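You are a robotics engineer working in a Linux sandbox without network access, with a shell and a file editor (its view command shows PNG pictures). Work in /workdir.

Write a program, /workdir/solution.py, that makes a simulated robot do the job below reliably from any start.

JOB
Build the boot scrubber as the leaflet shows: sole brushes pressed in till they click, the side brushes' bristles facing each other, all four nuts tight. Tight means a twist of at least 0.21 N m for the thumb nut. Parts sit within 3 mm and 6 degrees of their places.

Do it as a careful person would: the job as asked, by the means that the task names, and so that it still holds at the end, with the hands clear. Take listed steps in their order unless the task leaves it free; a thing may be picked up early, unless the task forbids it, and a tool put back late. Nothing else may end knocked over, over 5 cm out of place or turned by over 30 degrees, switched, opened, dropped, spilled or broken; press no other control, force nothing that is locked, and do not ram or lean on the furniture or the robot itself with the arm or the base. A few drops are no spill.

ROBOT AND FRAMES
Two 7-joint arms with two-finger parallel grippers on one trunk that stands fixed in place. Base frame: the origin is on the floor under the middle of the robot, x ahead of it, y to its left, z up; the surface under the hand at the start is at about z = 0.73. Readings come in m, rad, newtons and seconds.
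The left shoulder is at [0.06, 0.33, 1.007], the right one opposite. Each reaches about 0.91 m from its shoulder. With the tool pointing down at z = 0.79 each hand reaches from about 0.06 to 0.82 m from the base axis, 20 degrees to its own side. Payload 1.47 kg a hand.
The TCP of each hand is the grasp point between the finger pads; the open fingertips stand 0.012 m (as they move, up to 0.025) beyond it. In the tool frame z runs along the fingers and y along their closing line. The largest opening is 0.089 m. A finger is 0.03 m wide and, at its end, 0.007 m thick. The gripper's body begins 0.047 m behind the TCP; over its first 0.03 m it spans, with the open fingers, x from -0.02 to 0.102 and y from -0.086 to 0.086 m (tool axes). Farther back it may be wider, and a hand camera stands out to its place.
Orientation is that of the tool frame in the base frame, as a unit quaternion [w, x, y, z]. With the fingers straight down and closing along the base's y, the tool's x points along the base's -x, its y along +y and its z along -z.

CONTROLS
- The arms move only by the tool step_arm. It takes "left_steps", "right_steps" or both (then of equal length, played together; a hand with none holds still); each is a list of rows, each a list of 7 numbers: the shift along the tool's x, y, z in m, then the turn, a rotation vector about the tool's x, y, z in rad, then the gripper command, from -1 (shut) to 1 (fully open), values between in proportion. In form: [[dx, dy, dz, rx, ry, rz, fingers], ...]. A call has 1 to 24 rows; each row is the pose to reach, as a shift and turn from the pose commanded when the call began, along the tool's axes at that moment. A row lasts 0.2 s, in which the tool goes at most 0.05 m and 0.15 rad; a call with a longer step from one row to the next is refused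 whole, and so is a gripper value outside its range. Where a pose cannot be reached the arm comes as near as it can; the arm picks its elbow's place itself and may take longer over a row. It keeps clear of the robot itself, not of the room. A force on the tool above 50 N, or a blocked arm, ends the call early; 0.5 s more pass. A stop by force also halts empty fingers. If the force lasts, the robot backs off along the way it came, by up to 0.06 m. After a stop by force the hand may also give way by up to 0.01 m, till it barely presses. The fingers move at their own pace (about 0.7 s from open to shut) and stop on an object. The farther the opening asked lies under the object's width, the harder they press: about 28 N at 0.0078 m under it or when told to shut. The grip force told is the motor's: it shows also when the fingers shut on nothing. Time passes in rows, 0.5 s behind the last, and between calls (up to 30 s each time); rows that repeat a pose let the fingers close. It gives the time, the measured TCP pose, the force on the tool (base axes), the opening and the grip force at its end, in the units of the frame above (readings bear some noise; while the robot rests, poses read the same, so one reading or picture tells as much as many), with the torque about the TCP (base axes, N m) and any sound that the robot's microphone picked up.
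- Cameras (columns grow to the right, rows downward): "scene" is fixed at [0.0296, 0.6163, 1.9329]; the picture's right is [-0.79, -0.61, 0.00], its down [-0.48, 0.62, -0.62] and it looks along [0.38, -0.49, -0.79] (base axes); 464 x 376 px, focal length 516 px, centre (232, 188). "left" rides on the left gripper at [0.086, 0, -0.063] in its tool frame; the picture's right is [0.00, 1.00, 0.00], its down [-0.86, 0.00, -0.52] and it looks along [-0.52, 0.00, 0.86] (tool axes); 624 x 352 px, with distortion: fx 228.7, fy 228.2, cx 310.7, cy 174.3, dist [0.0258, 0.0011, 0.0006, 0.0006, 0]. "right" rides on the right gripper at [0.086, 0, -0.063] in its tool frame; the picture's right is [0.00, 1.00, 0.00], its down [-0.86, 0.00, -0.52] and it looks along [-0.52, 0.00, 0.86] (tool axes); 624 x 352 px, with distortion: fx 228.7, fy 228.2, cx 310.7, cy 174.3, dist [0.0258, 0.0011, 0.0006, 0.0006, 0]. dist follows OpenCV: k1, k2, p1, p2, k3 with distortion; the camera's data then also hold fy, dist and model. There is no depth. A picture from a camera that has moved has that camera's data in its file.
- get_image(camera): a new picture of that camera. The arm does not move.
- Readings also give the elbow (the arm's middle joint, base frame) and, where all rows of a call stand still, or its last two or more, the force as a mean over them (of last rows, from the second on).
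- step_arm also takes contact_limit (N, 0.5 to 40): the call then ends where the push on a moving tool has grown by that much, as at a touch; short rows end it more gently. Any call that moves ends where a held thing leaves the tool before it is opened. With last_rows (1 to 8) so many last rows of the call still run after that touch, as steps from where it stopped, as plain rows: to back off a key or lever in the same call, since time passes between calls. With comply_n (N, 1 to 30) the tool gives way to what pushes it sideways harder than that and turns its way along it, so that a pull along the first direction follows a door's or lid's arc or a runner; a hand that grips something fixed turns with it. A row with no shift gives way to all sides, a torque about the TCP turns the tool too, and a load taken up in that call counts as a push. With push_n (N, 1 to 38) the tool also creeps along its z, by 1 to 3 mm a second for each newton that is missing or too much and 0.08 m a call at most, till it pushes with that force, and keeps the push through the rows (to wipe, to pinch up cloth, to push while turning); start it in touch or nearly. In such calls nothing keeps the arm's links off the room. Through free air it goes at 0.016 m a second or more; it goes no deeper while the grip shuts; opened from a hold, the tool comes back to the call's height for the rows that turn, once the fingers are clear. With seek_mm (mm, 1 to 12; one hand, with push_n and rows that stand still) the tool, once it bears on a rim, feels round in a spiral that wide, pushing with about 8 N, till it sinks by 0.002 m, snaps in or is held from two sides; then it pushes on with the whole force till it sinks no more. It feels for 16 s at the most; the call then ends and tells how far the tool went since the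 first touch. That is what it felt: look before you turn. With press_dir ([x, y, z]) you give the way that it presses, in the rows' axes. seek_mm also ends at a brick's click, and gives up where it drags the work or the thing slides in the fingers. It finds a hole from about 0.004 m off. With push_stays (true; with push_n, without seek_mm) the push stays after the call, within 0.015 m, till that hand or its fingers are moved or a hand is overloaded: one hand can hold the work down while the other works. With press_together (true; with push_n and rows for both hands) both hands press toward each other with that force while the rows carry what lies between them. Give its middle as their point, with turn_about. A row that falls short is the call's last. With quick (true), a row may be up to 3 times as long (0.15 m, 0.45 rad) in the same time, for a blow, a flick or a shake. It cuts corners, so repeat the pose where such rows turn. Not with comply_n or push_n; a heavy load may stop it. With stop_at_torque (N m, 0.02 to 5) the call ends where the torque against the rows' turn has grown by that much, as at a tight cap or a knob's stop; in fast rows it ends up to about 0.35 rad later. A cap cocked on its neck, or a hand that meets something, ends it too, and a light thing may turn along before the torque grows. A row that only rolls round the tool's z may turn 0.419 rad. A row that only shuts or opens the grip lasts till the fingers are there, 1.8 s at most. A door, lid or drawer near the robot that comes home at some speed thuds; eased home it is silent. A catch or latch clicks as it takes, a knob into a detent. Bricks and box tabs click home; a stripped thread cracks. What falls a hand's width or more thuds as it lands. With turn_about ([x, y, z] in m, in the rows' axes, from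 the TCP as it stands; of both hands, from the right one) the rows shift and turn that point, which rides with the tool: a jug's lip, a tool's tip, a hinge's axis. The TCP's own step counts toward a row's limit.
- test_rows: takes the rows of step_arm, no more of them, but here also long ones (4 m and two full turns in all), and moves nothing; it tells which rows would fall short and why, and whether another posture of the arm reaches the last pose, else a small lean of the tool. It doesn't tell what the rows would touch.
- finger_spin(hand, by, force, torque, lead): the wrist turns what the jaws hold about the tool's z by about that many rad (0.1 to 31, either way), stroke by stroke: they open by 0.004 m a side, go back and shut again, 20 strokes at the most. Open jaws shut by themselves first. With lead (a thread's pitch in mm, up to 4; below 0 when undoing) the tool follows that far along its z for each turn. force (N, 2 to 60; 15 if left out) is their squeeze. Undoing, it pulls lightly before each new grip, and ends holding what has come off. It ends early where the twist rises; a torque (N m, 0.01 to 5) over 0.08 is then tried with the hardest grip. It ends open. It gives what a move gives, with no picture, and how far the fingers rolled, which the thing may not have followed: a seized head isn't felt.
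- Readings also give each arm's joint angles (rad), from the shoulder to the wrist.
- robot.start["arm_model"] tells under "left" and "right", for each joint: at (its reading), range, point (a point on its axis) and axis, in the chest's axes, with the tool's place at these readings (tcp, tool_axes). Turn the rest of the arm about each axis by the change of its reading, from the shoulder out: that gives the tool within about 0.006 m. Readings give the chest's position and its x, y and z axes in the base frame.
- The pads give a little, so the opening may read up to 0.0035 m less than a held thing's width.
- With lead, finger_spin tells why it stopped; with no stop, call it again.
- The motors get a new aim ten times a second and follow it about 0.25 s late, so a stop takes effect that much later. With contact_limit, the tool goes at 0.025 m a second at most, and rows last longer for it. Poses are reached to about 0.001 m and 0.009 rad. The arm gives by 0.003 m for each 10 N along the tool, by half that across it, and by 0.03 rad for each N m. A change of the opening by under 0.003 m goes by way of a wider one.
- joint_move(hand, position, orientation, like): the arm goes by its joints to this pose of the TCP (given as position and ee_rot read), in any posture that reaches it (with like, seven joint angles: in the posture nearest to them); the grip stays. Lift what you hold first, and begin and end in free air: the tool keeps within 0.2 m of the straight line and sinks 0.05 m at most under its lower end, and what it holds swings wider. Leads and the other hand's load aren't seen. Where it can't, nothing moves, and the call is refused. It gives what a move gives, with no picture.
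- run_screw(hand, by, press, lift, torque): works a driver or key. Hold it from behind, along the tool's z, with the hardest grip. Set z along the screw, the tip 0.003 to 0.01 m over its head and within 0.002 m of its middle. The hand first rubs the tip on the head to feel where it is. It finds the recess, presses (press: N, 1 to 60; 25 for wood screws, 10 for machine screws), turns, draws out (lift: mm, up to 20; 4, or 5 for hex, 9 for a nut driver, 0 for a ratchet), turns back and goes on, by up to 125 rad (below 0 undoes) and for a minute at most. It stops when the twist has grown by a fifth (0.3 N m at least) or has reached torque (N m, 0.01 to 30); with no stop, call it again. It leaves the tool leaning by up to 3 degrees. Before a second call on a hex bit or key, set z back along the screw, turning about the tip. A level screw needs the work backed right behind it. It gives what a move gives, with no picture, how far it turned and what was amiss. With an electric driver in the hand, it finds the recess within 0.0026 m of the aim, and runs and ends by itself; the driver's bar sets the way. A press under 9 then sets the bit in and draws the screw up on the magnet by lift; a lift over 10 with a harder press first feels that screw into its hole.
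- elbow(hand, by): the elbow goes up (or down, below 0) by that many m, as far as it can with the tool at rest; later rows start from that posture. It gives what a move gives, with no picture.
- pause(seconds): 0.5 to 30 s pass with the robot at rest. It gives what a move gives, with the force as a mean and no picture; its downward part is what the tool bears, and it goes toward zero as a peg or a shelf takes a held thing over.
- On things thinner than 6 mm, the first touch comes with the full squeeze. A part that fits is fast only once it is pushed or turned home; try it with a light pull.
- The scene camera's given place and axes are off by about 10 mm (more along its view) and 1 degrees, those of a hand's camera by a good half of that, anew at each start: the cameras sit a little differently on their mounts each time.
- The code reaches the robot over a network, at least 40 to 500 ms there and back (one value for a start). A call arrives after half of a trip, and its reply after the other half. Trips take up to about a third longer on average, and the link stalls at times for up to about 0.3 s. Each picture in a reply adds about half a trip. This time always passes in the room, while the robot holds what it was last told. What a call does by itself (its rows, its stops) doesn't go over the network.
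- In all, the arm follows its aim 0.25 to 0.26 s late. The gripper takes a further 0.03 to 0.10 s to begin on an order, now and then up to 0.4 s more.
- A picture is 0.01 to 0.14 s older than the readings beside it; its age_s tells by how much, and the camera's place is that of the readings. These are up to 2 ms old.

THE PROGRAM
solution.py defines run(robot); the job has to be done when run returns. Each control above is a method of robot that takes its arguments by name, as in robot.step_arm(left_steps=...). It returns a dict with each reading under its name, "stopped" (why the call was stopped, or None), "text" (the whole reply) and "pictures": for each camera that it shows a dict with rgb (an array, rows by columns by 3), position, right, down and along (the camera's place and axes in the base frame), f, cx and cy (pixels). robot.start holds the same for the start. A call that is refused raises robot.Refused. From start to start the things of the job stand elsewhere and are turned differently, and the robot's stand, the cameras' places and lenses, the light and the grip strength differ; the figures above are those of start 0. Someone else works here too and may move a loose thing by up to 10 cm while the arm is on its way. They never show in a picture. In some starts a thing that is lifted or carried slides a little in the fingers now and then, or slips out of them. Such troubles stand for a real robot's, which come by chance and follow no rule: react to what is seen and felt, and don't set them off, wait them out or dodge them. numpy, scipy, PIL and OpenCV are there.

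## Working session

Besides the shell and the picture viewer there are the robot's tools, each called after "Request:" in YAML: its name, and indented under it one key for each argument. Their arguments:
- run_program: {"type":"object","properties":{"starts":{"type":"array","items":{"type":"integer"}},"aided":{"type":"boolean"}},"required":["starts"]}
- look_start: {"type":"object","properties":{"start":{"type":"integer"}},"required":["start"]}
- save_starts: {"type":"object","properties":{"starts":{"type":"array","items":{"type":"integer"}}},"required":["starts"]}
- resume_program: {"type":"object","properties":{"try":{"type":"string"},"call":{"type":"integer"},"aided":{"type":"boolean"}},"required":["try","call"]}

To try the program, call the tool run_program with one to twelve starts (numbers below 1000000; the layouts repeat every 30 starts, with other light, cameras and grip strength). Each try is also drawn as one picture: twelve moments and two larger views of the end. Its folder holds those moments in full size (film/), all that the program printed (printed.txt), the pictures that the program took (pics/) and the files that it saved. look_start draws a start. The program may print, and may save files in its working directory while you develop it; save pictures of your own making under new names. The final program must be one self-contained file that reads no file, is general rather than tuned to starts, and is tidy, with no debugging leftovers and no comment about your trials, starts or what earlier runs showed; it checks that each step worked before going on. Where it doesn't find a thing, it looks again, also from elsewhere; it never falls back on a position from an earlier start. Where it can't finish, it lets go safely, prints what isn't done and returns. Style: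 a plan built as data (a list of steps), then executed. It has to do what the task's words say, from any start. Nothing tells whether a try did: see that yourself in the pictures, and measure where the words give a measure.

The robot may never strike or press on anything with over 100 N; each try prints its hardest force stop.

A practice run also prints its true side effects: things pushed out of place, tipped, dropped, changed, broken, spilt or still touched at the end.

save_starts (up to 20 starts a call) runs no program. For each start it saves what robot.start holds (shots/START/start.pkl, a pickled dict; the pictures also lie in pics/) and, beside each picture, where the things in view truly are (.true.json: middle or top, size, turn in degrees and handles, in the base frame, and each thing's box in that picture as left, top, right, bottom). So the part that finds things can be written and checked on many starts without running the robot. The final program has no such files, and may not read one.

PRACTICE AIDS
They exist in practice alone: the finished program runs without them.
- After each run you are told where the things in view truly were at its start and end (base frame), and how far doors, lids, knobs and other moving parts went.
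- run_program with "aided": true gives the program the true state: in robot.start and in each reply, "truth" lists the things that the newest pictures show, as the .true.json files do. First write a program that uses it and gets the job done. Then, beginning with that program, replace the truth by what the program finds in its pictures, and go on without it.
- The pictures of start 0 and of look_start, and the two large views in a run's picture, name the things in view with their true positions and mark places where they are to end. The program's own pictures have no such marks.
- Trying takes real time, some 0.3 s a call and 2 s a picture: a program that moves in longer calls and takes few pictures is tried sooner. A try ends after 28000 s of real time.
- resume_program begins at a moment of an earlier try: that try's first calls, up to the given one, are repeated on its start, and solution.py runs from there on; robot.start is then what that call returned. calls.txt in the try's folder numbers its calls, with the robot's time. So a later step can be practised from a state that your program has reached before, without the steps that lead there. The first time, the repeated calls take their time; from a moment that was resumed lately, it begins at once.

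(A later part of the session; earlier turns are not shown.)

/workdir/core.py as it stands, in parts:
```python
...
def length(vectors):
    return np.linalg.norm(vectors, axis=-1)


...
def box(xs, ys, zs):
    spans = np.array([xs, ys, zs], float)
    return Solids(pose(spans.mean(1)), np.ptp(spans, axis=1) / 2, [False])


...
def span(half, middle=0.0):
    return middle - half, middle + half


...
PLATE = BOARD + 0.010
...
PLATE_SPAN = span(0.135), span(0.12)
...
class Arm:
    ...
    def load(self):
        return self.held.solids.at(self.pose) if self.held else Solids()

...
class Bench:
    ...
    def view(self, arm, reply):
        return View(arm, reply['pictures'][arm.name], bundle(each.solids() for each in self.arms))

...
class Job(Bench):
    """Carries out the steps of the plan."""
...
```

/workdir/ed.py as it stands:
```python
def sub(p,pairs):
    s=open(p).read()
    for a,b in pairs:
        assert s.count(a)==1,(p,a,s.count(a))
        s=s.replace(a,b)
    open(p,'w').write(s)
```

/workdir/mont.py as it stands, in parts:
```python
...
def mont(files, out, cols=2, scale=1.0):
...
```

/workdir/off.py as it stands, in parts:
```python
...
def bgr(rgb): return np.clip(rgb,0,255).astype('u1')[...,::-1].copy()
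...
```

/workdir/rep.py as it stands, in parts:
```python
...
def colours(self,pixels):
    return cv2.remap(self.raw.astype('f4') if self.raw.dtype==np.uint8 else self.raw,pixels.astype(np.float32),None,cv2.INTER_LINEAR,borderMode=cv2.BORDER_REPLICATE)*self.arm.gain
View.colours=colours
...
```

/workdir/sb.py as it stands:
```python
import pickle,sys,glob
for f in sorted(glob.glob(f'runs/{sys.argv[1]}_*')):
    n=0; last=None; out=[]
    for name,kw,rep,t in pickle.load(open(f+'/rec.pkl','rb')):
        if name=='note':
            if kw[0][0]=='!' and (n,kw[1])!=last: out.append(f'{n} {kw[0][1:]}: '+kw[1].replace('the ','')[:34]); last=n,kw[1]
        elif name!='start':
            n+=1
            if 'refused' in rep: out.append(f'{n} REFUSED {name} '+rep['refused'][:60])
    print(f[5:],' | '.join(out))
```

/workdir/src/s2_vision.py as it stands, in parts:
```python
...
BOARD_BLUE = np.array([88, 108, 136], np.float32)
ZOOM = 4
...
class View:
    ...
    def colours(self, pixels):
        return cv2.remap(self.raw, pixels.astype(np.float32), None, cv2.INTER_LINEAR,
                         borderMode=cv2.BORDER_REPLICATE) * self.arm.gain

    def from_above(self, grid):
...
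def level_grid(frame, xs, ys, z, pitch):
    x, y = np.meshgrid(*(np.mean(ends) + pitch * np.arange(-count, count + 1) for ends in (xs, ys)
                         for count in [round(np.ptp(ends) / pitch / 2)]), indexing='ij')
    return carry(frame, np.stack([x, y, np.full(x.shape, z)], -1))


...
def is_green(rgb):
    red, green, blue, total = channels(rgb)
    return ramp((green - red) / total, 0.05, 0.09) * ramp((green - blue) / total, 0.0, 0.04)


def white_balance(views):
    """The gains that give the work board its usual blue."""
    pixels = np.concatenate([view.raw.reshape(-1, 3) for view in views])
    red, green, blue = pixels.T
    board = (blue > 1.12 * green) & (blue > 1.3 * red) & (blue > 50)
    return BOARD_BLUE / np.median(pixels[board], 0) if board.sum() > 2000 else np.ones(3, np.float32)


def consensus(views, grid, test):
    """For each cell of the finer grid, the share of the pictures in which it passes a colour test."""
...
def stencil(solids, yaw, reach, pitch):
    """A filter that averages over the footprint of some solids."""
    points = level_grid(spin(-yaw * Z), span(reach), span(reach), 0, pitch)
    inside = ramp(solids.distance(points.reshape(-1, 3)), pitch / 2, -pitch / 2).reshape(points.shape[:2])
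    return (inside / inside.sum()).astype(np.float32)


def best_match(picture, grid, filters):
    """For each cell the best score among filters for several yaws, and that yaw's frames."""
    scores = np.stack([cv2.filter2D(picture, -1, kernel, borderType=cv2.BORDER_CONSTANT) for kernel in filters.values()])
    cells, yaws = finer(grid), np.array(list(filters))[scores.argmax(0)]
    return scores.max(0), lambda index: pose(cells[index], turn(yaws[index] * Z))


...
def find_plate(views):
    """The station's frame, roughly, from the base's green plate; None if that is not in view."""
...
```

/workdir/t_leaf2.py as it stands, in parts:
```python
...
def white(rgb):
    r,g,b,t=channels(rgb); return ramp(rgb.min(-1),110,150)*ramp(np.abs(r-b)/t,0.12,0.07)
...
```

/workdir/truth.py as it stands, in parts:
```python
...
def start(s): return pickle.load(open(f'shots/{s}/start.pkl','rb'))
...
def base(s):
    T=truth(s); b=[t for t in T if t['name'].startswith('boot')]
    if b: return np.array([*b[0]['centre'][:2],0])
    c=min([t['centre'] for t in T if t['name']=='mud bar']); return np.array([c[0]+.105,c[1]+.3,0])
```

Request:
save_starts:
  starts: [120,121,122,123,124,125,126,127,128,129,130,131,132,133,134,135,136,137,138,139]

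```text
shots/120: start.pkl, pics/000_scene.true.json, pics/000_right.true.json, pics/000_left.true.json
shots/121: start.pkl, pics/000_scene.true.json, pics/000_right.true.json, pics/000_left.true.json
shots/122: start.pkl, pics/000_scene.true.json, pics/000_right.true.json, pics/000_left.true.json
shots/123: start.pkl, pics/000_scene.true.json, pics/000_right.true.json, pics/000_left.true.json
shots/124: start.pkl, pics/000_scene.true.json, pics/000_right.true.json, pics/000_left.true.json
shots/125: start.pkl, pics/000_scene.true.json, pics/000_right.true.json, pics/000_left.true.json
shots/126: start.pkl, pics/000_scene.true.json, pics/000_right.true.json, pics/000_left.true.json
shots/127: start.pkl, pics/000_scene.true.json, pics/000_right.true.json, pics/000_left.true.json
shots/128: start.pkl, pics/000_scene.true.json, pics/000_right.true.json, pics/000_left.true.json
shots/129: start.pkl, pics/000_scene.true.json, pics/000_right.true.json, pics/000_left.true.json
shots/130: start.pkl, pics/000_scene.true.json, pics/000_right.true.json, pics/000_left.true.json
shots/131: start.pkl, pics/000_scene.true.json, pics/000_right.true.json, pics/000_left.true.json
shots/132: start.pkl, pics/000_scene.true.json, pics/000_right.true.json, pics/000_left.true.json
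shots/133: start.pkl, pics/000_scene.true.json, pics/000_right.true.json, pics/000_left.true.json
shots/134: start.pkl, pics/000_scene.true.json, pics/000_right.true.json, pics/000_left.true.json
shots/135: start.pkl, pics/000_scene.true.json, pics/000_right.true.json, pics/000_left.true.json
shots/136: start.pkl, pics/000_scene.true.json, pics/000_right.true.json, pics/000_left.true.json
shots/137: start.pkl, pics/000_scene.true.json, pics/000_right.true.json, pics/000_left.true.json
shots/138: start.pkl, pics/000_scene.true.json, pics/000_right.true.json, pics/000_left.true.json
shots/139: start.pkl, pics/000_scene.true.json, pics/000_right.true.json, pics/000_left.true.json
```

Request:
save_starts:
  starts: [140,141,142,143,144,145,146,147,148,149,150,151,152,153,154,155,156,157,158,71]

```text
shots/140: start.pkl, pics/000_scene.true.json, pics/000_right.true.json, pics/000_left.true.json
shots/141: start.pkl, pics/000_scene.true.json, pics/000_right.true.json, pics/000_left.true.json
shots/142: start.pkl, pics/000_scene.true.json, pics/000_right.true.json, pics/000_left.true.json
shots/143: start.pkl, pics/000_scene.true.json, pics/000_right.true.json, pics/000_left.true.json
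shots/144: start.pkl, pics/000_scene.true.json, pics/000_right.true.json, pics/000_left.true.json
shots/145: start.pkl, pics/000_scene.true.json, pics/000_right.true.json, pics/000_left.true.json
shots/146: start.pkl, pics/000_scene.true.json, pics/000_right.true.json, pics/000_left.true.json
shots/147: start.pkl, pics/000_scene.true.json, pics/000_right.true.json, pics/000_left.true.json
shots/148: start.pkl, pics/000_scene.true.json, pics/000_right.true.json, pics/000_left.true.json
shots/149: start.pkl, pics/000_scene.true.json, pics/000_right.true.json, pics/000_left.true.json
shots/150: start.pkl, pics/000_scene.true.json, pics/000_right.true.json, pics/000_left.true.json
shots/151: start.pkl, pics/000_scene.true.json, pics/000_right.true.json, pics/000_left.true.json
shots/152: start.pkl, pics/000_scene.true.json, pics/000_right.true.json, pics/000_left.true.json
shots/153: start.pkl, pics/000_scene.true.json, pics/000_right.true.json, pics/000_left.true.json
shots/154: start.pkl, pics/000_scene.true.json, pics/000_right.true.json, pics/000_left.true.json
shots/155: start.pkl, pics/000_scene.true.json, pics/000_right.true.json, pics/000_left.true.json
shots/156: start.pkl, pics/000_scene.true.json, pics/000_right.true.json, pics/000_left.true.json
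shots/157: start.pkl, pics/000_scene.true.json, pics/000_right.true.json, pics/000_left.true.json
shots/158: start.pkl, pics/000_scene.true.json, pics/000_right.true.json, pics/000_left.true.json
shots/71: start.pkl, pics/000_scene.true.json, pics/000_right.true.json, pics/000_left.true.json
```

```bash
cd /workdir; export OMP_NUM_THREADS=1 OPENBLAS_NUM_THREADS=1; cp -r src src_v4; cat > e.py <<'E'
from ed import sub
sub('src/s2_vision.py',[('''    pixels = np.concatenate([view.raw.reshape(-1, 3) for view in views])
    red, green, blue = pixels.T
    board = (blue > 1.12 * green) & (blue > 1.3 * red) & (blue > 50)
    return BOARD_BLUE / np.median(pixels[board], 0) if board.sum() > 2000 else np.ones(3, np.float32)
''','''    pixels = np.concatenate([view.raw[::2, ::2].reshape(-1, 3) for view in views]) + 0.5
    blueness = pixels[:, 2] / (pixels[:, 0] + pixels[:, 1] + 60)
    board = blueness >= np.quantile(blueness, 0.98)
    for _ in range(3):
        red, green, blue = (pixels * BOARD_BLUE / np.median(pixels[board], 0)).T
        board |= (blue > 1.15 * green) & (blue > 1.33 * red) & (blue > 50)
    return BOARD_BLUE / np.median(pixels[board], 0)
''')])
E
python e.py; cat > t_pl.py <<'E'
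from off import *
from truth import start,base
import os,sys
def old(views):
    pixels = np.concatenate([view.raw.reshape(-1, 3) for view in views])
    red, green, blue = pixels.T
    board = (blue > 1.12 * green) & (blue > 1.3 * red) & (blue > 50)
    return BOARD_BLUE / np.median(pixels[board], 0) if board.sum() > 2000 else np.ones(3, np.float32)
res=[];G=[]
for s in sorted(map(int,os.listdir('shots'))):
    class R: pass
    R.start=start(s); j=Job(R); V=[j.view(a,R.start) for a in j.arms]
    for a,v in zip(j.arms,V): a.gain=white_balance([v]); G.append((s,a.name,a.gain,old([v]),v))
    S=find_plate(V)
    pitch, plate = 0.004, box(*PLATE_SPAN, span(1))
    grid = level_grid(np.eye(4), (0.1, 1.0), span(0.6), PLATE, ZOOM * pitch)
    score, frame = best_match(consensus(V, grid, lambda rgb: is_green(rgb) - 0.4), grid,{yaw: stencil(plate, yaw, 0.19, pitch) for yaw in np.linspace(-0.4, 0.4, 21)})
    res.append('%d:%.2f/%s'%(s,score.max(),'NONE' if S is None else '%.0f'%(1e3*length(S[:3,3]-base(s%30)))))
print(' '.join(res))
g=np.array([x[2] for x in G]); o=np.array([x[3] for x in G]); print(g.min(0),g.max(0)); print('new/old',np.quantile(g/o,[0,.05,.5,.95,1],axis=0))
r=g[:,0]/g[:,2]; k=np.argsort(r); b=np.argsort(g[:,1]); q=np.argsort(g[:,1]/np.sqrt(g[:,0]*g[:,2]))
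sel=[k[0],k[1],k[-1],b[0],b[-1],q[0],q[-1],k[2]]
for i in sel: print(G[i][:4])
mont([bgr(G[i][4].raw*gg) for i in sel for gg in (1,G[i][2])],'v/a.png',4,.6)
E
python t_pl.py
```

```text
0:0.40/8 1:0.39/4 2:0.37/8 3:0.38/3 4:0.40/4 5:0.40/6 6:0.40/3 7:0.37/7 8:0.43/5 9:0.37/1 10:0.34/14 11:0.39/10 12:0.39/4 13:0.35/1 14:0.36/5 15:0.40/12 16:0.40/1 17:0.41/1 18:0.46/7 19:0.42/8 20:0.42/3 21:0.41/3 22:0.39/3 23:0.40/3 24:0.40/6 25:0.31/10 26:0.39/3 27:0.40/3 28:0.41/11 29:0.39/1 71:0.35/1 100:0.38/5 101:0.37/1 102:0.39/7 103:0.38/5 104:0.33/3 105:0.39/8 106:0.41/6 107:0.36/7 108:0.43/11 109:0.39/4 110:0.39/5 111:0.36/3 112:0.37/3 113:0.43/7 114:0.41/5 115:0.41/1 116:0.39/3 117:0.40/8 118:0.43/4 119:0.43/6 120:0.38/3 121:0.39/3 122:0.36/3 123:0.43/3 124:0.36/13 125:0.39/1 126:0.38/6 127:0.40/9 128:0.39/4 129:0.39/7 130:0.33/7 131:0.35/9 132:0.37/9 133:0.39/5 134:0.36/5 135:0.39/9 136:0.41/5 137:0.42/3 138:0.42/4 139:0.40/6 140:0.38/1 141:0.38/6 142:0.36/5 143:0.39/10 144:0.43/4 145:0.38/3 146:0.42/4 147:0.37/8 148:0.41/3 149:0.41/6 150:0.38/4 151:0.43/7 152:0.40/5 153:0.41/1 154:0.32/1 155:0.38/7 156:0.36/5 157:0.37/6 158:0.24/9
[0.7686 0.7912 0.7977] [1.4309 1.3935 1.4392]
new/old [[0.7753 0.9515 0.9789]
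 [0.9818 0.9858 0.9882]
 [0.9944 0.9954 0.9961]
 [1.0052 0.9967 0.9974]
 [1.0348 1.0854 1.1982]]
(71, 'right', array([0.7753, 0.9515, 1.0667], dtype=float32), array([1., 1., 1.], dtype=float32))
(123, 'right', array([0.9617, 1.0854, 1.1982], dtype=float32), array([1., 1., 1.], dtype=float32))
(20, 'left', array([0.9514, 0.8816, 0.8024], dtype=float32), array([0.967 , 0.8926, 0.8095], dtype=float32))
(112, 'left', array([0.7686, 0.7912, 0.7977], dtype=float32), array([0.7719, 0.7941, 0.8   ], dtype=float32))
(146, 'right', array([1.4309, 1.3935, 1.4392], dtype=float32), array([1.4194, 1.4026, 1.4316], dtype=float32))
(25, 'right', array([1.0798, 1.0335, 1.0584], dtype=float32), array([1.0864, 1.0385, 1.0625], dtype=float32))
(71, 'right', array([0.7753, 0.9515, 1.0667], dtype=float32), array([1., 1., 1.], dtype=float32))
(150, 'right', array([0.9026, 0.9863, 1.0342], dtype=float32), array([0.8889, 0.973 , 1.0074], dtype=float32))
```

View /workdir/v/a.png

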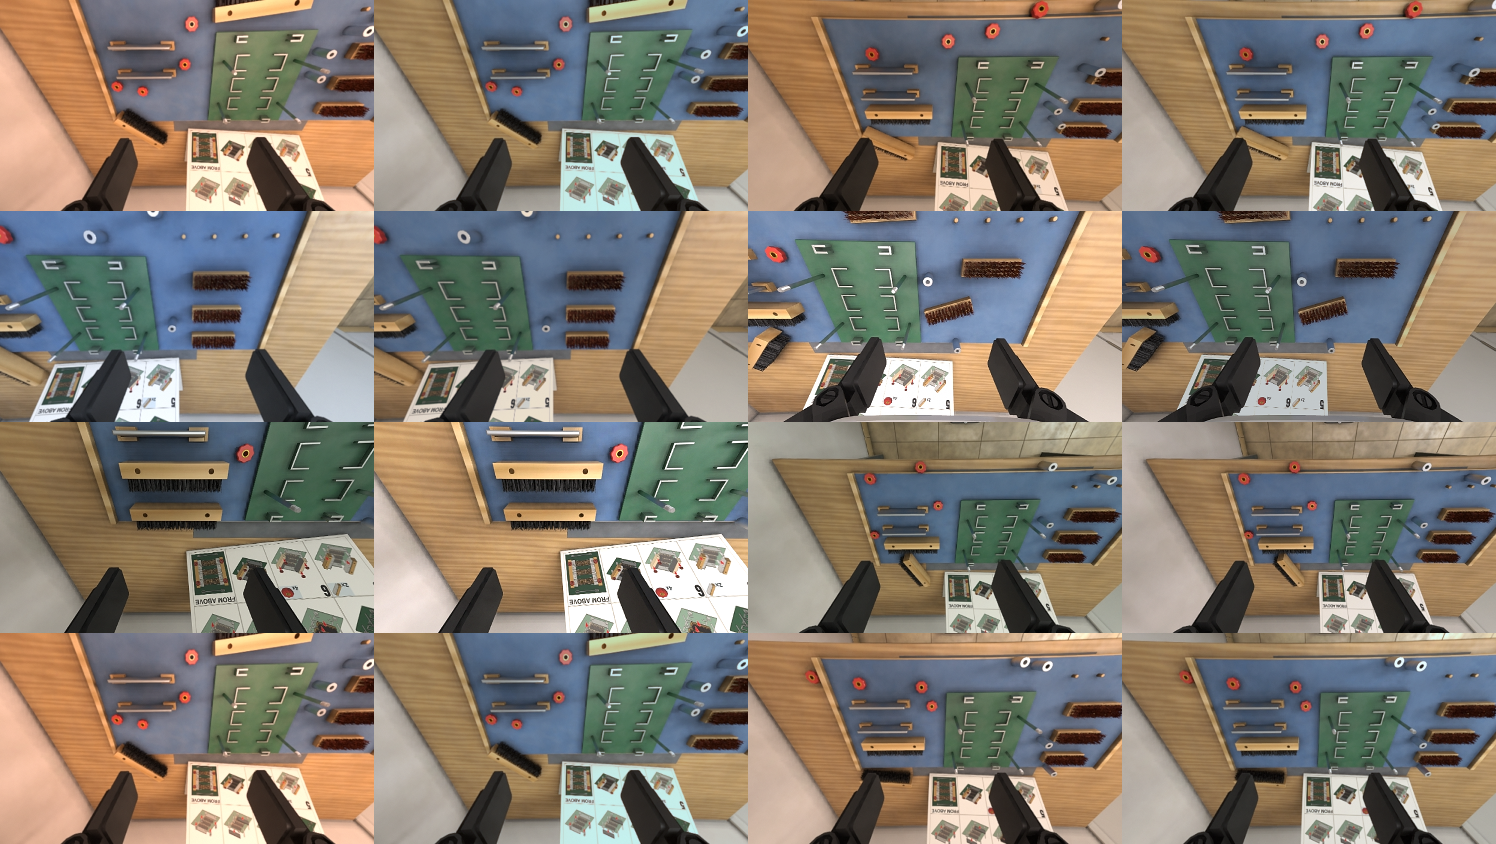

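```bash
cd /workdir; export OMP_NUM_THREADS=1 OPENBLAS_NUM_THREADS=1; cat > e.py <<'E'
from ed import sub
sub('src/s2_vision.py',[('''        return cv2.remap(self.raw, pixels.astype(np.float32), None, cv2.INTER_LINEAR,
                         borderMode=cv2.BORDER_REPLICATE) * self.arm.gain
''','''        """Balanced colours, capped alike in all channels so that overexposed white stays white."""
        raw = cv2.remap(self.raw, pixels.astype(np.float32), None, cv2.INTER_LINEAR, borderMode=cv2.BORDER_REPLICATE)
        return np.minimum(raw * self.arm.gain, 255 * self.arm.gain.min())
''')])
sub('rep.py',[('''    return cv2.remap(self.raw.astype('f4') if self.raw.dtype==np.uint8 else self.raw,pixels.astype(np.float32),None,cv2.INTER_LINEAR,borderMode=cv2.BORDER_REPLICATE)*self.arm.gain''',
'''    return np.minimum(cv2.remap(self.raw.astype('f4') if self.raw.dtype==np.uint8 else self.raw,pixels.astype(np.float32),None,cv2.INTER_LINEAR,borderMode=cv2.BORDER_REPLICATE)*self.arm.gain,255*self.arm.gain.min())''')])
E
python e.py; python sb.py 015 | sed 's/ [a-z_]*: dropped/ DROP/g; s/on_seat//' | cut -c1-1500
```

```text
015_start60 51 DROP | 119 DROP | 162 DROP | 226 DROP | 270 DROP | 343 insert: side brush does not go in | 346 bring: left hand fell short on its way | 348 bring: left hand fell short on its way | 350 bring: left hand fell short on its way | 352 bring: left hand fell short on its way | 352 carry_out: left side brush on its studs faile | 354 bring: left hand fell short on its way | 356 bring: left hand fell short on its way | 358 bring: left hand fell short on its way | 360 bring: left hand fell short on its way | 362 bring: left hand fell short on its way | 364 bring: left hand fell short on its way | 366 bring: left hand fell short on its way | 368 bring: left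 hand fell short on its way | 370 bring: left hand fell short on its way | 372 bring: left hand fell short on its way | 372 carry_out: sole brush in near pocket failed a | 374 bring: left hand fell short on its way | 376 bring: left hand fell short on its way | 378 bring: left hand fell short on its way | 380 bring: left hand fell short on its way | 382 bring: left hand fell short on its way | 384 bring: left hand fell short on its way | 386 bring: left hand fell short on its way | 388 bring: left hand fell short on its way | 390 bring: left hand fell short on its way | 392 bring: left hand fell short on its way | 392 carry_out: mud bar in far slot failed again a | 394 bring: left hand fell short on its way | 396 bring: left hand fell short on its way | 398 bring: left hand fell short on its way | 400 bring: left hand fe
015_start62 51 DROP | 93 DROP | 252 take: sole brush is not where it was see | 287 DROP | 363 insert: sole brush does not go in | 365 bring: right hand fell short on its way | 367 bring: right hand fell short on its way | 369 bring: right hand fell short on its way | 371 bring: right hand fell short on its way | 371 carry_out: sole brush in far pocket failed ag | 373 bring: right hand fell short on its way | 375 bring: right hand fell short on its way | 377 bring: right hand fell short on its way | 379 bring: right hand fell short on its way | 381 bring: right hand fell short on its way | 383 bring: right hand fell short on its way | 385 bring: right hand fell short on its way | 387 bring: right hand fell short on its way | 389 bring: right hand fell short on its way | 391 bring: right hand fell short on its way | 391 carry_out: mud bar in near slot failed again  | 393 bring: right hand fell short on its way | 395 bring: right hand fell short on its way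 | 397 bring: right hand fell short on its way | 399 bring: right hand fell short on its way | 401 bring: right hand fell short on its way | 403 bring: right hand fell short on its way | 405 bring: right hand fell short on its way | 407 bring: right hand fell short on its way | 409 bring: right hand fell short on its way | 411 bring: right hand fell short on its way | 411 carry_out: right side brush on its studs fail | 413 bring: right hand fell short on its way | 415 bring: right hand fell short on its way | 417 bring: right h
015_start65 49 DROP | 92 DROP | 153 DROP | 195 DROP | 353 carry_out: left side brush on its studs faile | 362 bring: sole brush met something on its wa | 438 insert: sole brush does not go in | 516 insert: sole brush does not go in | 518 bring: sole brush met something on its wa | 584 regard: sole brush sits askew in fingers | 586 bring: left hand fell short on its way | 586 carry_out: sole brush in far pocket failed ag | 588 bring: sole brush met something on its wa | 591 DROP | 625 take: mud bar has its chamfered edge on 
015_start68 48 DROP | 116 DROP | 160 DROP | 223 DROP | 266 DROP | 391 insert: side brush does not go in | 473 insert: side brush does not go in | 473 carry_out: left side brush on its studs faile | 492 bring: sole brush met something on its wa | 559 DROP | 601 DROP
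015_start71 0 find_station: scrubber's base is not in sight | 11 find_station: scrubber's base is not in sight | 21 find_station: scrubber's base is not in sight | 31 find_station: scrubber's base is not in sight
015_start74 52 DROP | 172 DROP | 216 DROP | 277 DROP | 320 DROP | 359 take: fingers met something on their way | 404 regard: side brush sits askew in fingers | 452 bring: side brush met something on its wa | 452 carry_out: left side brush on its studs faile | 469 DROP | 510 bring: sole brush met something on its wa | 561 bring: sole brush met something on its wa | 607 bring: sole brush met something on its wa | 655 bring: sole brush met something on its wa | 655 carry_out: sole brush in near pocket failed a | 665 take: mud bar has its chamfered edge on 
015_start77 50 DROP | 116 DROP | 160 DROP | 202 bring: part slipped from right hand | 269 DROP | 313 DROP | 354 bring: side brush met something on its wa | 402 bring: side brush met something on its wa | 449 bring: side brush met something on its wa | 449 carry_out: left side brush on its studs faile | 465 DROP | 500 take: sole brush is not where it was see | 540 bring: sole brush met something on its wa
015_start80 52 DROP | 95 DROP | 250 carry_out: left side brush on its studs faile | 259 DROP | 329 insert: sole brush does not go in | 331 bring: left hand fell short on its way | 333 bring: left hand fell short on its way | 335 bring: left hand fell short on its way | 337 bring: left hand fell short on its way | 339 bring: left hand fell short on its way | 341 bring: left hand fell short on its way | 341 carry_out: sole brush in far pocket failed ag | 343 bring: left hand fell short on its way | 345 bring: left hand fell short on its way | 347 bring: left hand fell short on its way | 349 bring: left hand fell short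 on its way | 351 bring: left hand fell short on its way | 353 bring: left hand fell short on its way | 355 bring: left hand fell short on its way | 357 bring: left hand fell short on its way | 359 bring: left hand fell short on its way | 361 bring: left hand fell short on its way | 361 carry_out: mud bar in near slot failed again  | 363 bring: left hand fell short on its way | 365 bring: left hand fell short on its way | 367 bring: left hand fell short on its way | 369 bring: left hand fell short on its way | 371 bring: left hand fell short on its way | 373 bring: left hand fell short on its way | 375 bring: left hand fell short on its way | 377 bring: left hand fell short on its way | 379 bring: left hand fell short on its way | 381 bring: left hand fell short on its way | 381 carry_out: right side brush on its studs fail | 383 bring: left hand fell short on its 
015_start82 50 DROP | 115 DROP | 155 DROP | 215 DROP | 258 DROP | 333 insert: side brush does not go in | 420 insert: side brush does not go in | 504 insert: side brush does not go in | 504 carry_out: left side brush on its studs faile | 525 DROP | 585 DROP | 628 DROP
015_start84 44 take: sole brush is not where it was see | 78 DROP | 145 DROP | 188 DROP | 251 DROP | 293 DROP | 382 bring: side brush met something on its wa | 384 bring: side brush met something on its wa | 421 carry_out: left side brush on its studs faile | 431 DROP | 496 DROP | 537 take: fingers did not close on mud bar | 576 take: fingers did not close on mud bar | 616 DROP | 653 take: mud bar has its chamfered edge on  | 653 carry_out: mud bar in far slot failed again a | 664 DROP
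015_start86 52 DROP | 118 DROP | 160 DROP | 195 take: mud bar has its chamfered edge on  | 227 take: fingers did not close on mud bar | 254 take: mud bar has its chamfered edge on  | 254 carry_out: mud bar in near slot failed again  | 265 DROP | 306 DROP | 380 insert: side brush does not go in | 471 insert: side brush does not go in | 558 insert: side brush does not go in | 558 carry_out: left side brush on its studs faile
015_start89 50 DROP | 93 DROP | 158 DROP | 201 DROP | 237 take: side brush is not where it was see | 272 take: side brush is not where it was see | 313 bring: side brush met something on its wa | 313 carry_out: left side brush on its studs faile | 331 DROP | 421 bring: sole brush met something on its wa | 468 bring: sole brush met something on its wa | 545 insert: sole brush does not go in | 545 carry_out: sole brush in far pocket failed ag | 547 bring: left hand fell short on its way | 549 bring: left hand fell short on its way | 551 bring: left hand fell short on its way | 553 bring: left hand fell short on its way | 555 bring: left hand fell short on its way | 557 bring: left hand fell short on its way | 559 bring: left hand fell short on its way | 561 bring: left hand fell short on its way | 563 bring: left hand fell short on its way | 565 bring: left hand fell short on its way | 565 carry_out: mud bar in far slot failed again a | 567 bring: left hand fell short on its way | 569 bring: left hand fell short on its way | 571 bring: left hand fell short on its way | 573 bring: left hand fell short on its way | 575 bring: left hand fell short on its way | 577 bring: left hand fell short on its way | 579 bring: left hand fell short on its way | 581 bring: left hand fell short on its way | 583 bring: left hand fell short on its way | 585 bring: left hand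 fell short on its way | 585 carry_out: right side brush on its studs fail | 587 bring: left hand fell short on its way | 589 
```

```bash
cd /workdir; export OMP_NUM_THREADS=1 OPENBLAS_NUM_THREADS=1; python dump.py 015_start62 336 368 | cut -c1-220; python - <<'E'
import pickle,numpy as np
from scipy.spatial.transform import Rotation as R
np.set_printoptions(suppress=True,linewidth=200,precision=4)
for run,ks in(('62',(364,365,366,367)),('60',(344,345,346)),('80',(330,331)),('89',(546,547))):
  n=0
  for name,kw,rep,t in pickle.load(open(f'runs/015_start{run}/rec.pkl','rb')):
    if name in('note','start'): continue
    n+=1
    if n in ks:
        a='left' if 'left_steps' in kw else 'right'; w,x,y,z=rep[a+'_ee_rot']; A=rep['aim']
        print(run,n,len(kw[a+'_steps']),A[:3,3]-rep[a+'_position'],R.from_matrix(A[:3,:3]@R.from_quat([x,y,z,w]).as_matrix().T).as_rotvec(),rep[a+'_joint angles'])
E
```

```text
336 step_ r 893.2 [ 527.  -151.5  828.8] F [0.6 1.1 0.4] g35.9 {'contact_limit': 3} stopped in row 3 (right hand): TOUCH
    >click_in  
337 step_ r 894.8 [ 526.6 -150.7  828.9] F [0.1 0.2 1.4] g35.9 {'contact_limit': 3} stopped in row 4 (right hand): TOUCH
338 step_ r 898.9 [ 528.3 -151.3  808.3] F [-1.1  0.1 -0.1] g35.9 {'push_n': 20, 'seek_mm': 3} the right tool went since the first touch: [0.0009, -0.0009, -0.02] | stopped in row 3 (right hand): it sank and bears again,
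339 step_ r 900.0 [ 529.  -150.9  811.7] F [-0.6 -0.8 -0.9] g35.9  
340 step_ r 901.8 [ 528.9 -150.8  808.4] F [-0.3  0.8  0.7] g35.9 {'contact_limit': 3} stopped in row 5 (right hand): TOUCH
341 step_ r 915.5 [ 529.  -156.2  800.8] F [0.5 1.2 0. ] g35.9 {'push_n': 20, 'seek_mm': 3} the right tool went since the first touch: [0.0002, -0.0054, -0.0075] | stopped in row 3 (right hand): it sank and bears again, 
342 step_ r 916.8 [ 529.7 -156.3  804. ] F [-0.5 -2.5  0. ] g35.9  
343 step_ r 918.8 [ 529.6 -156.2  800.9] F [0.4 0.5 0.8] g35.9 {'contact_limit': 3} stopped in row 6 (right hand): TOUCH
344 step_ r 927.3 [ 527. -162.  782.] F [-1.1 -0.2  1.7] g35.9 {'push_n': 20, 'seek_mm': 5} the right tool went since the first touch: [-0.0025, -0.0059, -0.0189] | stopped in row 3 (right hand): it sank and bears again,
345 step_ r 928.8 [ 527.9 -160.9  779.8] F [-11.9  -4.4  25.7] g35.9 {'push_n': 28} 
346 step_ r 930.0 [ 527.9 -160.9  779.8] F [-5.9 -1.8 16.5] g35.9  
    <click_in  
347 step_ r 932.5 [ 528.5 -162.1  795.2] F [0.7 0.6 0.2] g35.9  
    >regard  
348 pic right
    <regard  held [-1.3  0.  32.8] 0.00
349 step_ r 935.2 [ 527.3 -156.9  793.9] F [ 0.3 -2.6 -1.3] g35.9 {'contact_limit': 3} stopped in row 6 (right hand): TOUCH
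350 step_ r 936.8 [ 527.3 -157.2  794.3] F [-0.7 -2.3 -1.7] g35.9 {'contact_limit': 3} stopped in row 3 (right hand): TOUCH
    >click_in  
351 step_ r 939.3 [ 528.8 -157.1  787.1] F [-0.3 -2.2 -0.3] g35.9 {'contact_limit': 3} stopped in row 8 (right hand): TOUCH
352 step_ r 946.3 [ 527.5 -157.4  779.6] F [ 1.1 -0.4 -1. ] g35.9 {'push_n': 20, 'seek_mm': 3} the right tool went since the first touch: [-0.0017, -0.0004, -0.0068] | stopped in row 3 (right hand): it sank and bears aga
353 step_ r 947.7 [ 527.5 -157.3  779. ] F [-12.2  -5.2  26.7] g35.9 {'push_n': 28} 
354 step_ r 948.8 [ 527.6 -157.2  779.1] F [-8.6 -2.3 21.1] g35.9  
355 step_ r 950.1 [ 527.3 -157.4  779.1] F [-1.  -1.8  1.2] g35.9 {'contact_limit': 3} stopped in row 2 (right hand): TOUCH
356 step_ r 967.5 [ 526.8 -160.2  779.1] F [ 1.2 -1.5  9. ] g35.9 {'push_n': 20, 'seek_mm': 3} the right tool went since the first touch: [-0.0007, -0.0031, -0.0001]
357 step_ r 969.0 [ 527.  -160.1  778.8] F [-9.1 -6.  27.7] g35.9 {'push_n': 28} 
358 step_ r 970.2 [ 527.  -160.1  778.9] F [-7.7 -3.6 22. ] g35.9  
359 step_ r 971.7 [ 526.7 -160.6  779.2] F [0.6 0.1 1.2] g35.9 {'contact_limit': 3} stopped in row 2 (right hand): TOUCH
360 step_ r 989.2 [ 528.7 -156.7  779.5] F [-2.9 -5.   5.2] g35.9 {'push_n': 20, 'seek_mm': 5} the right tool went since the first touch: [0.0021, 0.004, 0.0003]
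361 step_ r 990.6 [ 528.5 -156.6  779.1] F [-16.9 -10.7  29.1] g35.9 {'push_n': 28} 
362 step_ r 991.7 [ 528.5 -156.6  779.2] F [-11.1  -7.4  22.4] g35.9  
    <click_in  
363 step_ r 994.1 [ 528.7 -156.6  793.1] F [ 0.2 -4.3 -2.6] g35.9  
    !insert the sole brush does not go in 
    >take_stock  
    >set_aside  
    >bring  
364 step_ r 997.1 [ 529.3 -155.4  823.4] F [-0.9 -3.3 -0.9] g35.9 {'contact_limit': 15} 
365 step_ r 1006.5 [ 485.5 -267.2  820.9] F [-0.4  0.2 -0.9] g35.9 {'contact_limit': 8} 
    !bring the right hand fell short on its way 
    !set_aside the right hand fell short on its way 
    !take_stock the right hand fell short on its way 
    >take_stock  
    >set_aside  
    >bring  
366 step_ r 1008.4 [ 485.2 -265.9  818.3] F [-0.5  0.5 -1.1] g35.9 {'contact_limit': 15} 
367 step_ r 1014.6 [ 538.6 -356.8  774.7] F [ 0.2  0.1 -0.8] g35.9 {'contact_limit': 8} 
    !bring the right hand fell short on its way 
    !set_aside the right hand fell short on its way 
    !take_stock the right hand fell short on its way 
    >take_stock  
    >set_aside  
    >bring  
368 step_ r 1016.3 [ 538.5 -356.8  774.9] F [-0.8  0.  -0.3] g35.9 {'contact_limit': 15} 
62 364 4 [-0.0008 -0.0012  0.0128] [ 0.0029 -0.0118 -0.0045] [0.845, 0.396, -0.456, 2.002, -0.002, 0.878, 1.957]
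62 365 24 [-0.0027 -0.0015  0.0112] [-0.0013 -0.0077 -0.0067] [0.764, 0.155, -0.565, 2.346, -0.094, 0.703, 1.84]
62 366 1 [-0.0024 -0.0028  0.0108] [-0.0013 -0.0077 -0.0067] [0.766, 0.162, -0.562, 2.347, -0.091, 0.696, 1.84]
62 367 16 [-0.003  -0.004   0.0119] [-0.0013 -0.0077 -0.0067] [0.511, 0.408, -0.52, 2.203, 0.089, 0.593, 1.513]
60 344 1 [0.0001 0.0001 0.0012] [-0.0019  0.     -0.04  ] [0.445, 0.375, 0.03, 1.738, -0.019, 1.026, 0.555]
60 345 24 [ 0.0028 -0.002  -0.0004] [-0.002   0.0021 -0.0373] [0.297, 0.548, -0.016, 1.665, 0.003, 0.923, 0.386]
60 346 23 [0.0082 0.0006 0.0018] [-0.0014  0.0042 -0.0358] [0.379, 0.3, -0.316, 2.115, 0.133, 0.742, 1.587]
80 330 5 [-0.0003 -0.0007  0.0123] [-0.0043 -0.0013 -0.0015] [0.545, 0.778, -0.04, 1.309, -0.093, 1.119, 2.133]
80 331 24 [-0.0006 -0.0013  0.0116] [-0.0043 -0.0013 -0.0015] [0.648, 0.74, -0.035, 1.265, -0.087, 1.211, 2.227]
89 546 12 [-0.0043 -0.0105  0.0068] [-0.0141  0.0058 -0.0028] [0.536, 0.497, -0.031, 1.59, 0.023, 1.051, 2.053]
89 547 24 [-0.0033 -0.0119  0.0049] [-0.0162  0.0049 -0.0031] [0.321, 0.63, -0.089, 1.686, 0.065, 0.829, 1.768]
```

```bash
cd /workdir; export OMP_NUM_THREADS=1 OPENBLAS_NUM_THREADS=1; ls runs | tr '\n' ' '; python - <<'E'
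import pickle,glob,re,collections,numpy as np
from scipy.spatial.transform import Rotation as R
np.set_printoptions(suppress=True,linewidth=200,precision=4)
E=[];T=collections.Counter();big=[]
for f in glob.glob('runs/01[345]_*/rec.pkl'):
  n=0
  for name,kw,rep,t in pickle.load(open(f,'rb')):
    if name in('note','start'): continue
    n+=1
    if 'text' not in rep: continue
    for l in rep['text'].split('\n'):
        if not l.startswith(('clock','left_','right_','chest')): T[re.sub(r'-?[\d.]+|left|right','#',l)[:330]]+=1
    if name=='step_arm' and not rep['stopped'] and 'push_n' not in kw and rep.get('aim') is not None and '013' in f:
        a='left' if 'left_steps' in kw else 'right'; w,x,y,z=rep[a+'_ee_rot']; A=rep['aim']
        e=np.linalg.norm(A[:3,3]-rep[a+'_position']),R.from_matrix(A[:3,:3]@R.from_quat([x,y,z,w]).as_matrix().T).magnitude(),np.linalg.norm(rep[a+'_contact_force'])
        E.append(e)
        if e[0]>.0035 or e[1]>.025: big.append((f[5:16],n,np.round(e,4)))
E=np.array(E); print(len(E),np.quantile(E,[.5,.9,.99,.999,1],axis=0)); print(len(big)); [print(b) for b in big[:40]]
for k,v in T.most_common(): print(v,k)
E
```

```text
003_start20 004_start0 005_start0 005_start17 005_start8 006_start0 007_start19 007_start24 007_start28 007_start4 008_start0 008_start1 008_start10 008_start11 008_start2 008_start3 008_start4 008_start5 008_start6 008_start7 008_start8 008_start9 009_start12 009_start13 010_start12 010_start13 010_start14 010_start15 010_start16 010_start17 010_start18 010_start19 010_start20 010_start21 010_start22 010_start23 011_start11 011_start13 011_start14 011_start15 011_start16 011_start18 011_start19 011_start21 011_start23 011_start25 011_start28 011_start6 012_start0 012_start14 013_start13 013_start15 013_start16 013_start23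 013_start32 013_start34 013_start40 013_start52 013_start55 013_start57 013_start59 013_start6 014_start0 014_start2 014_start22 014_start27 015_start60 015_start62 015_start65 015_start68 015_start71 015_start74 015_start77 015_start80 015_start82 015_start84 015_start86 015_start89 3020 [[0.0008 0.004  0.995 ]
 [0.0017 0.0067 3.2422]
 [0.0039 0.0107 5.1017]
 [0.0068 0.0167 6.9733]
 [0.0095 0.0342 7.1596]]
49
('013_start15', 112, array([0.0037, 0.0103, 0.5   ]))
('013_start15', 113, array([0.0036, 0.0103, 1.5937]))
('013_start15', 119, array([0.0038, 0.0023, 1.0817]))
('013_start16', 480, array([0.0055, 0.0034, 0.6164]))
('013_start52', 446, array([0.005 , 0.0122, 0.3742]))
('013_start55', 133, array([0.0047, 0.0342, 0.2236]))
('013_start23', 421, array([0.0038, 0.0095, 7.0788]))
('013_start23', 470, array([0.0076, 0.002 , 0.3317]))
('013_start59', 116, array([0.0046, 0.0057, 2.6192]))
('013_start59', 118, array([0.0045, 0.0057, 2.3281]))
('013_start59', 121, array([0.0037, 0.0057, 0.6782]))
('013_start59', 790, array([0.0068, 0.0082, 0.8307]))
('013_start34', 80, array([0.0068, 0.0167, 0.9434]))
('013_start34', 307, array([0.0037, 0.0072, 0.9   ]))
('013_start6/', 82, array([0.0066, 0.0199, 0.9487]))
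('013_start57', 300, array([0.0035, 0.0104, 5.3722]))
('013_start57', 315, array([0.004 , 0.0092, 4.7466]))
('013_start57', 317, array([0.004 , 0.0112, 5.2431]))
('013_start57', 342, array([0.0036, 0.0087, 4.3909]))
('013_start57', 343, array([0.0048, 0.0076, 5.9749]))
('013_start57', 345, array([0.0046, 0.0103, 7.1596]))
('013_start57', 346, array([0.0039, 0.0106, 5.2086]))
('013_start57', 348, array([0.004 , 0.0106, 6.1131]))
('013_start57', 349, array([0.0042, 0.0111, 5.7991]))
('013_start57', 351, array([0.0041, 0.0079, 5.6859]))
('013_start57', 364, array([0.0038, 0.0096, 2.492 ]))
('013_start57', 370, array([0.0038, 0.0111, 2.1932]))
('013_start57', 372, array([0.0039, 0.0111, 4.2907]))
('013_start57', 375, array([0.0036, 0.0079, 3.4264]))
('013_start57', 379, array([0.0038, 0.0096, 2.4372]))
('013_start57', 381, array([0.0036, 0.0076, 2.184 ]))
('013_start57', 382, array([0.0043, 0.0103, 4.4486]))
('013_start57', 384, array([0.0042, 0.0133, 4.337 ]))
('013_start57', 385, array([0.0037, 0.0125, 2.5199]))
('013_start57', 387, array([0.004 , 0.0118, 5.8839]))
('013_start57', 388, array([0.0039, 0.0065, 3.8678]))
('013_start57', 390, array([0.0039, 0.0077, 4.1122]))
('013_start57', 394, array([0.0044, 0.009 , 2.5417]))
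('013_start57', 396, array([0.0044, 0.0068, 2.9275]))
('013_start57', 397, array([0.0043, 0.0064, 4.7927]))
6831 # joints allow a turn about the tool's z of: [#, #]
3294 taken
869 stopped in row # (# hand): the force on the tool changed by as much as was asked; the commanded pose now lies on the row's line, as far along as the tool got
328 # hand out of reach, approached as far as the arm can: row #
263 stops so far: #, the hardest at # N
260 the # tool went since the first touch: [#, #, #]
158 stopped in row # (# hand): it sank and bears again, or is held from two sides; the commanded pose is now the measured one
45 heard: snap
30 fingers rolled: #
30 strokes: #
12 stopped in row # (# hand): the held thing # the tool; the commanded pose is now the measured one
10 stopped: the twist at the wrist rose to the torque asked for
2 heard: pop
1 heard: thud, thud
1 stopped in row # (# hand): the force on the tool passed its limit at # N (the readings are from after the stop); the commanded pose is now the measured one
```

```bash
cd /workdir; export OMP_NUM_THREADS=1 OPENBLAS_NUM_THREADS=1; cat > lag.py <<'E'
import pickle,glob,sys,numpy as np
from scipy.spatial.transform import Rotation as R
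np.set_printoptions(suppress=True,linewidth=200,precision=1)
def go(run,a0,b0):
  n=0
  for name,kw,rep,t in pickle.load(open(f'runs/{run}/rec.pkl','rb')):
    if name in('note','start'): continue
    n+=1
    if a0<=n<=b0 and name=='step_arm':
        a='left' if 'left_steps' in kw else 'right'; w,x,y,z=rep[a+'_ee_rot']; A=rep['aim']
        ex=[l[:60] for l in rep['text'].split('\n') if not l.startswith(('clock','left_','right_','chest')) and 'joints allow' not in l]
        print(run,n,len(kw[a+'_steps']),np.array(rep[a+'_position'])*1e3,'lag',1e3*(A[:3,3]-rep[a+'_position']),1e3*R.from_matrix(A[:3,:3]@R.from_quat([x,y,z,w]).as_matrix().T).as_rotvec(),'F',np.array(rep[a+'_contact_force']),kw.get('push_n',''),ex)
    elif a0<=n<=b0: print(run,n,name)
for s in sys.argv[1:]:
    r,a,b=s.split(':'); go(r.replace('_','_start'),int(a),int(b)); print()
E
python lag.py 013_16:478:482 013_23:468:472 013_59:788:792 013_34:78:82 013_55:131:135 015_60:338:350; python - <<'E'
import pickle,glob
for f in sorted(glob.glob('runs/01[1345]_*/rec.pkl')):
  n=0;o=[]
  for name,kw,rep,t in pickle.load(open(f,'rb')):
    if name in('note','start'): continue
    n+=1
    if 'out of reach' in rep.get('text',''): o.append(n)
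  if o: print(f,len(o),o[:8])
E
```

```text
013_start16 478 1 [629.7 -45.7 871.8] lag [ 0.   0.1 -0.1] [ 1.8 -1.  -2.7] F [0.3 0.8 0.8]  []
013_start16 479 get_image
013_start16 480 3 [629.  -45.1 899.9] lag [ 0.7 -0.5  5.4] [ 1.8 -1.  -2.7] F [-0.3  0.5  0.2]  []
013_start16 481 joint_move
013_start16 482 joint_move

013_start23 468 1 [580.1  87.1 870.6] lag [0.1 0.  0.1] [0. 0. 0.] F [ 0.  -0.4  0.6]  []
013_start23 469 get_image
013_start23 470 2 [579.7  87.  865.6] lag [ 0.7 -0.8  7.5] [-1.7 -1.  -0. ] F [-0.3 -0.1  0.1]  []
013_start23 471 finger_spin
013_start23 472 get_image

013_start59 788 1 [449.4 -96.5 870.5] lag [0. 0. 0.] [-4.5 -0.3 -0. ] F [0.  0.6 0. ]  []
013_start59 789 get_image
013_start59 790 3 [445.4 -95.5 900. ] lag [ 4.  -1.   5.4] [-5.9 -5.7 -0.1] F [0.4 0.7 0.2]  []
013_start59 791 joint_move

013_start34 78 3 [403.3 -47.9 778.7] lag [0.1 0.4 2.4] [ -8.4 -10.1  16.3] F [0.9 2.4 7.8] 20 ['the left tool went since the first touch: [0.0002, 0.0001, -']
013_start34 79 1 [403.4 -47.9 778.8] lag [-0.1  0.  -0.1] [-0.  -0.2 -2.8] F [ 0.  -0.8  0.1]  []
013_start34 80 8 [399.3 -47.1 901.3] lag [ 4.  -0.8  5.5] [-8.4 -1.7 14.4] F [0.3 0.8 0.4]  []
013_start34 81 get_image
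013_start34 82 joint_move

013_start55 131 3 [614.9  -6.  777.6] lag [-1.4 -0.1  2.5] [ 1.4 -7.1 -2.9] F [5.7 0.4 1.7] 20 ['the left tool went since the first touch: [0.0001, 0.0006, -']
013_start55 132 1 [615.   -6.  777.6] lag [-0.1  0.   0. ] [0. 0. 0.] F [-0.5 -0.4 -0.3]  []
013_start55 133 8 [612.3  -9.4 902.7] lag [2.6 3.4 1.9] [ -2.7 -22.6  25.5] F [0.1 0.2 0. ]  ['heard: pop']
013_start55 134 get_image
013_start55 135 joint_move

015_start60 338 3 [562.8  75.3 829.3] lag [ 0.3 -0.7  0.6] [ 4.1  6.  -4. ] F [ 1.5 -1.  -0.9] 3 ['the left tool went since the first touch: [-0.0001, 0.0003, ', 'stopped in row 3 (left hand): it sank and bears again, or is']
015_start60 339 1 [563.1  74.9 831.9] lag [-0.3  0.4 -0.6] [ 0.  0. -2.] F [ 0.7  1.  -1.9]  []
015_start60 340 19 [562.9  74.9 829.1] lag [ -0.1   0.4 -21.2] [ 0.  0. -2.] F [0.2 0.2 0.2]  ['stopped in row 3 (left hand): the force on the tool changed ']
015_start60 341 3 [565.5  74.6 828.7] lag [-2.7  0.7  0.4] [  2.3 -11.9 -42. ] F [1.1 1.  0.9] 3 ['the left tool went since the first touch: [0.0026, -0.0001, ']
015_start60 342 1 [565.5  74.6 828.8] lag [0.  0.  1.9] [-2.  2. -2.] F [ 3.6  0.3 -3.3]  []
015_start60 343 20 [565.7  74.6 905.1] lag [-0.2  0.   0.9] [ -2.   2. -40.] F [ 0.7  0.  -1.5]  []
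015_start60 344 1 [565.4  74.5 903.3] lag [0.1 0.1 1.2] [ -1.9   0.  -40. ] F [ 0.3 -0.4 -1.5]  []
015_start60 345 24 [632.1 164.4 840.2] lag [ 2.8 -2.  -0.4] [ -2.    2.1 -37.3] F [-0.4  1.  -1.1]  []
015_start60 346 23 [556.5 294.4 825.9] lag [8.2 0.6 1.8] [ -1.4   4.2 -35.8] F [ 0.2 -0.1 -1.3]  []
015_start60 347 5 [556.  294.2 793.7] lag [8.7 0.8 1.4] [ -2.8   2.8 -35.8] F [ 0.4 -0.6 -1.4]  []
015_start60 348 24 [504.  276.7 794.7] lag [7.8 2.2 0.4] [ -0.7   3.9 -39.9] F [ 0.  -0.8 -1.2]  []
015_start60 349 1 [504.1 276.5 794.7] lag [7.7 2.4 0.4] [ -0.7   3.9 -39.9] F [ 0.   0.1 -1.4]  []
015_start60 350 24 [489.7 281.3 793.8] lag [7.9 2.7 1.3] [  0.1   4.5 -39.4] F [ 0.7 -0.3 -0.2]  []

runs/013_start13/rec.pkl 16 [2, 72, 82, 93, 103, 113, 127, 195]
runs/013_start15/rec.pkl 5 [1, 51, 92, 126, 137]
runs/013_start16/rec.pkl 24 [1, 3, 53, 63, 75, 85, 97, 107]
runs/013_start23/rec.pkl 25 [1, 52, 62, 74, 84, 94, 100, 149]
runs/013_start32/rec.pkl 15 [1, 52, 62, 90, 109, 125, 194, 206]
runs/013_start34/rec.pkl 17 [1, 52, 92, 111, 130, 203, 215, 228]
runs/013_start40/rec.pkl 18 [2, 93, 105, 115, 126, 136, 145, 156]
runs/013_start52/rec.pkl 20 [1, 3, 53, 63, 75, 85, 194, 206]
runs/013_start55/rec.pkl 8 [1, 3, 83, 93, 105, 125, 259, 264]
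runs/013_start57/rec.pkl 27 [1, 3, 53, 63, 93, 103, 113, 126]
runs/013_start59/rec.pkl 27 [1, 3, 53, 63, 75, 85, 96, 106]
runs/013_start6/rec.pkl 29 [1, 52, 62, 74, 84, 95, 105, 115]
runs/014_start0/rec.pkl 3 [1, 3, 130]
runs/014_start2/rec.pkl 3 [1, 49, 128]
runs/014_start22/rec.pkl 4 [1, 3, 119, 206]
runs/014_start27/rec.pkl 5 [1, 3, 108, 269, 361]
runs/015_start60/rec.pkl 4 [1, 3, 54, 229]
runs/015_start62/rec.pkl 7 [1, 53, 104, 263, 290, 332, 476]
runs/015_start65/rec.pkl 6 [1, 51, 155, 411, 523, 528]
runs/015_start68/rec.pkl 9 [50, 162, 226, 309, 358, 479, 484, 540]
runs/015_start71/rec.pkl 1 [1]
runs/015_start74/rec.pkl 10 [1, 55, 101, 144, 154, 175, 279, 322]
runs/015_start77/rec.pkl 4 [1, 3, 162, 272]
runs/015_start80/rec.pkl 5 [1, 3, 54, 262, 446]
runs/015_start82/rec.pkl 7 [1, 3, 385, 425, 430, 508, 513]
runs/015_start84/rec.pkl 12 [1, 3, 81, 231, 241, 253, 337, 342]
runs/015_start86/rec.pkl 8 [1, 55, 120, 266, 385, 391, 434, 521]
runs/015_start89/rec.pkl 9 [1, 3, 95, 139, 149, 376, 382, 472]
```

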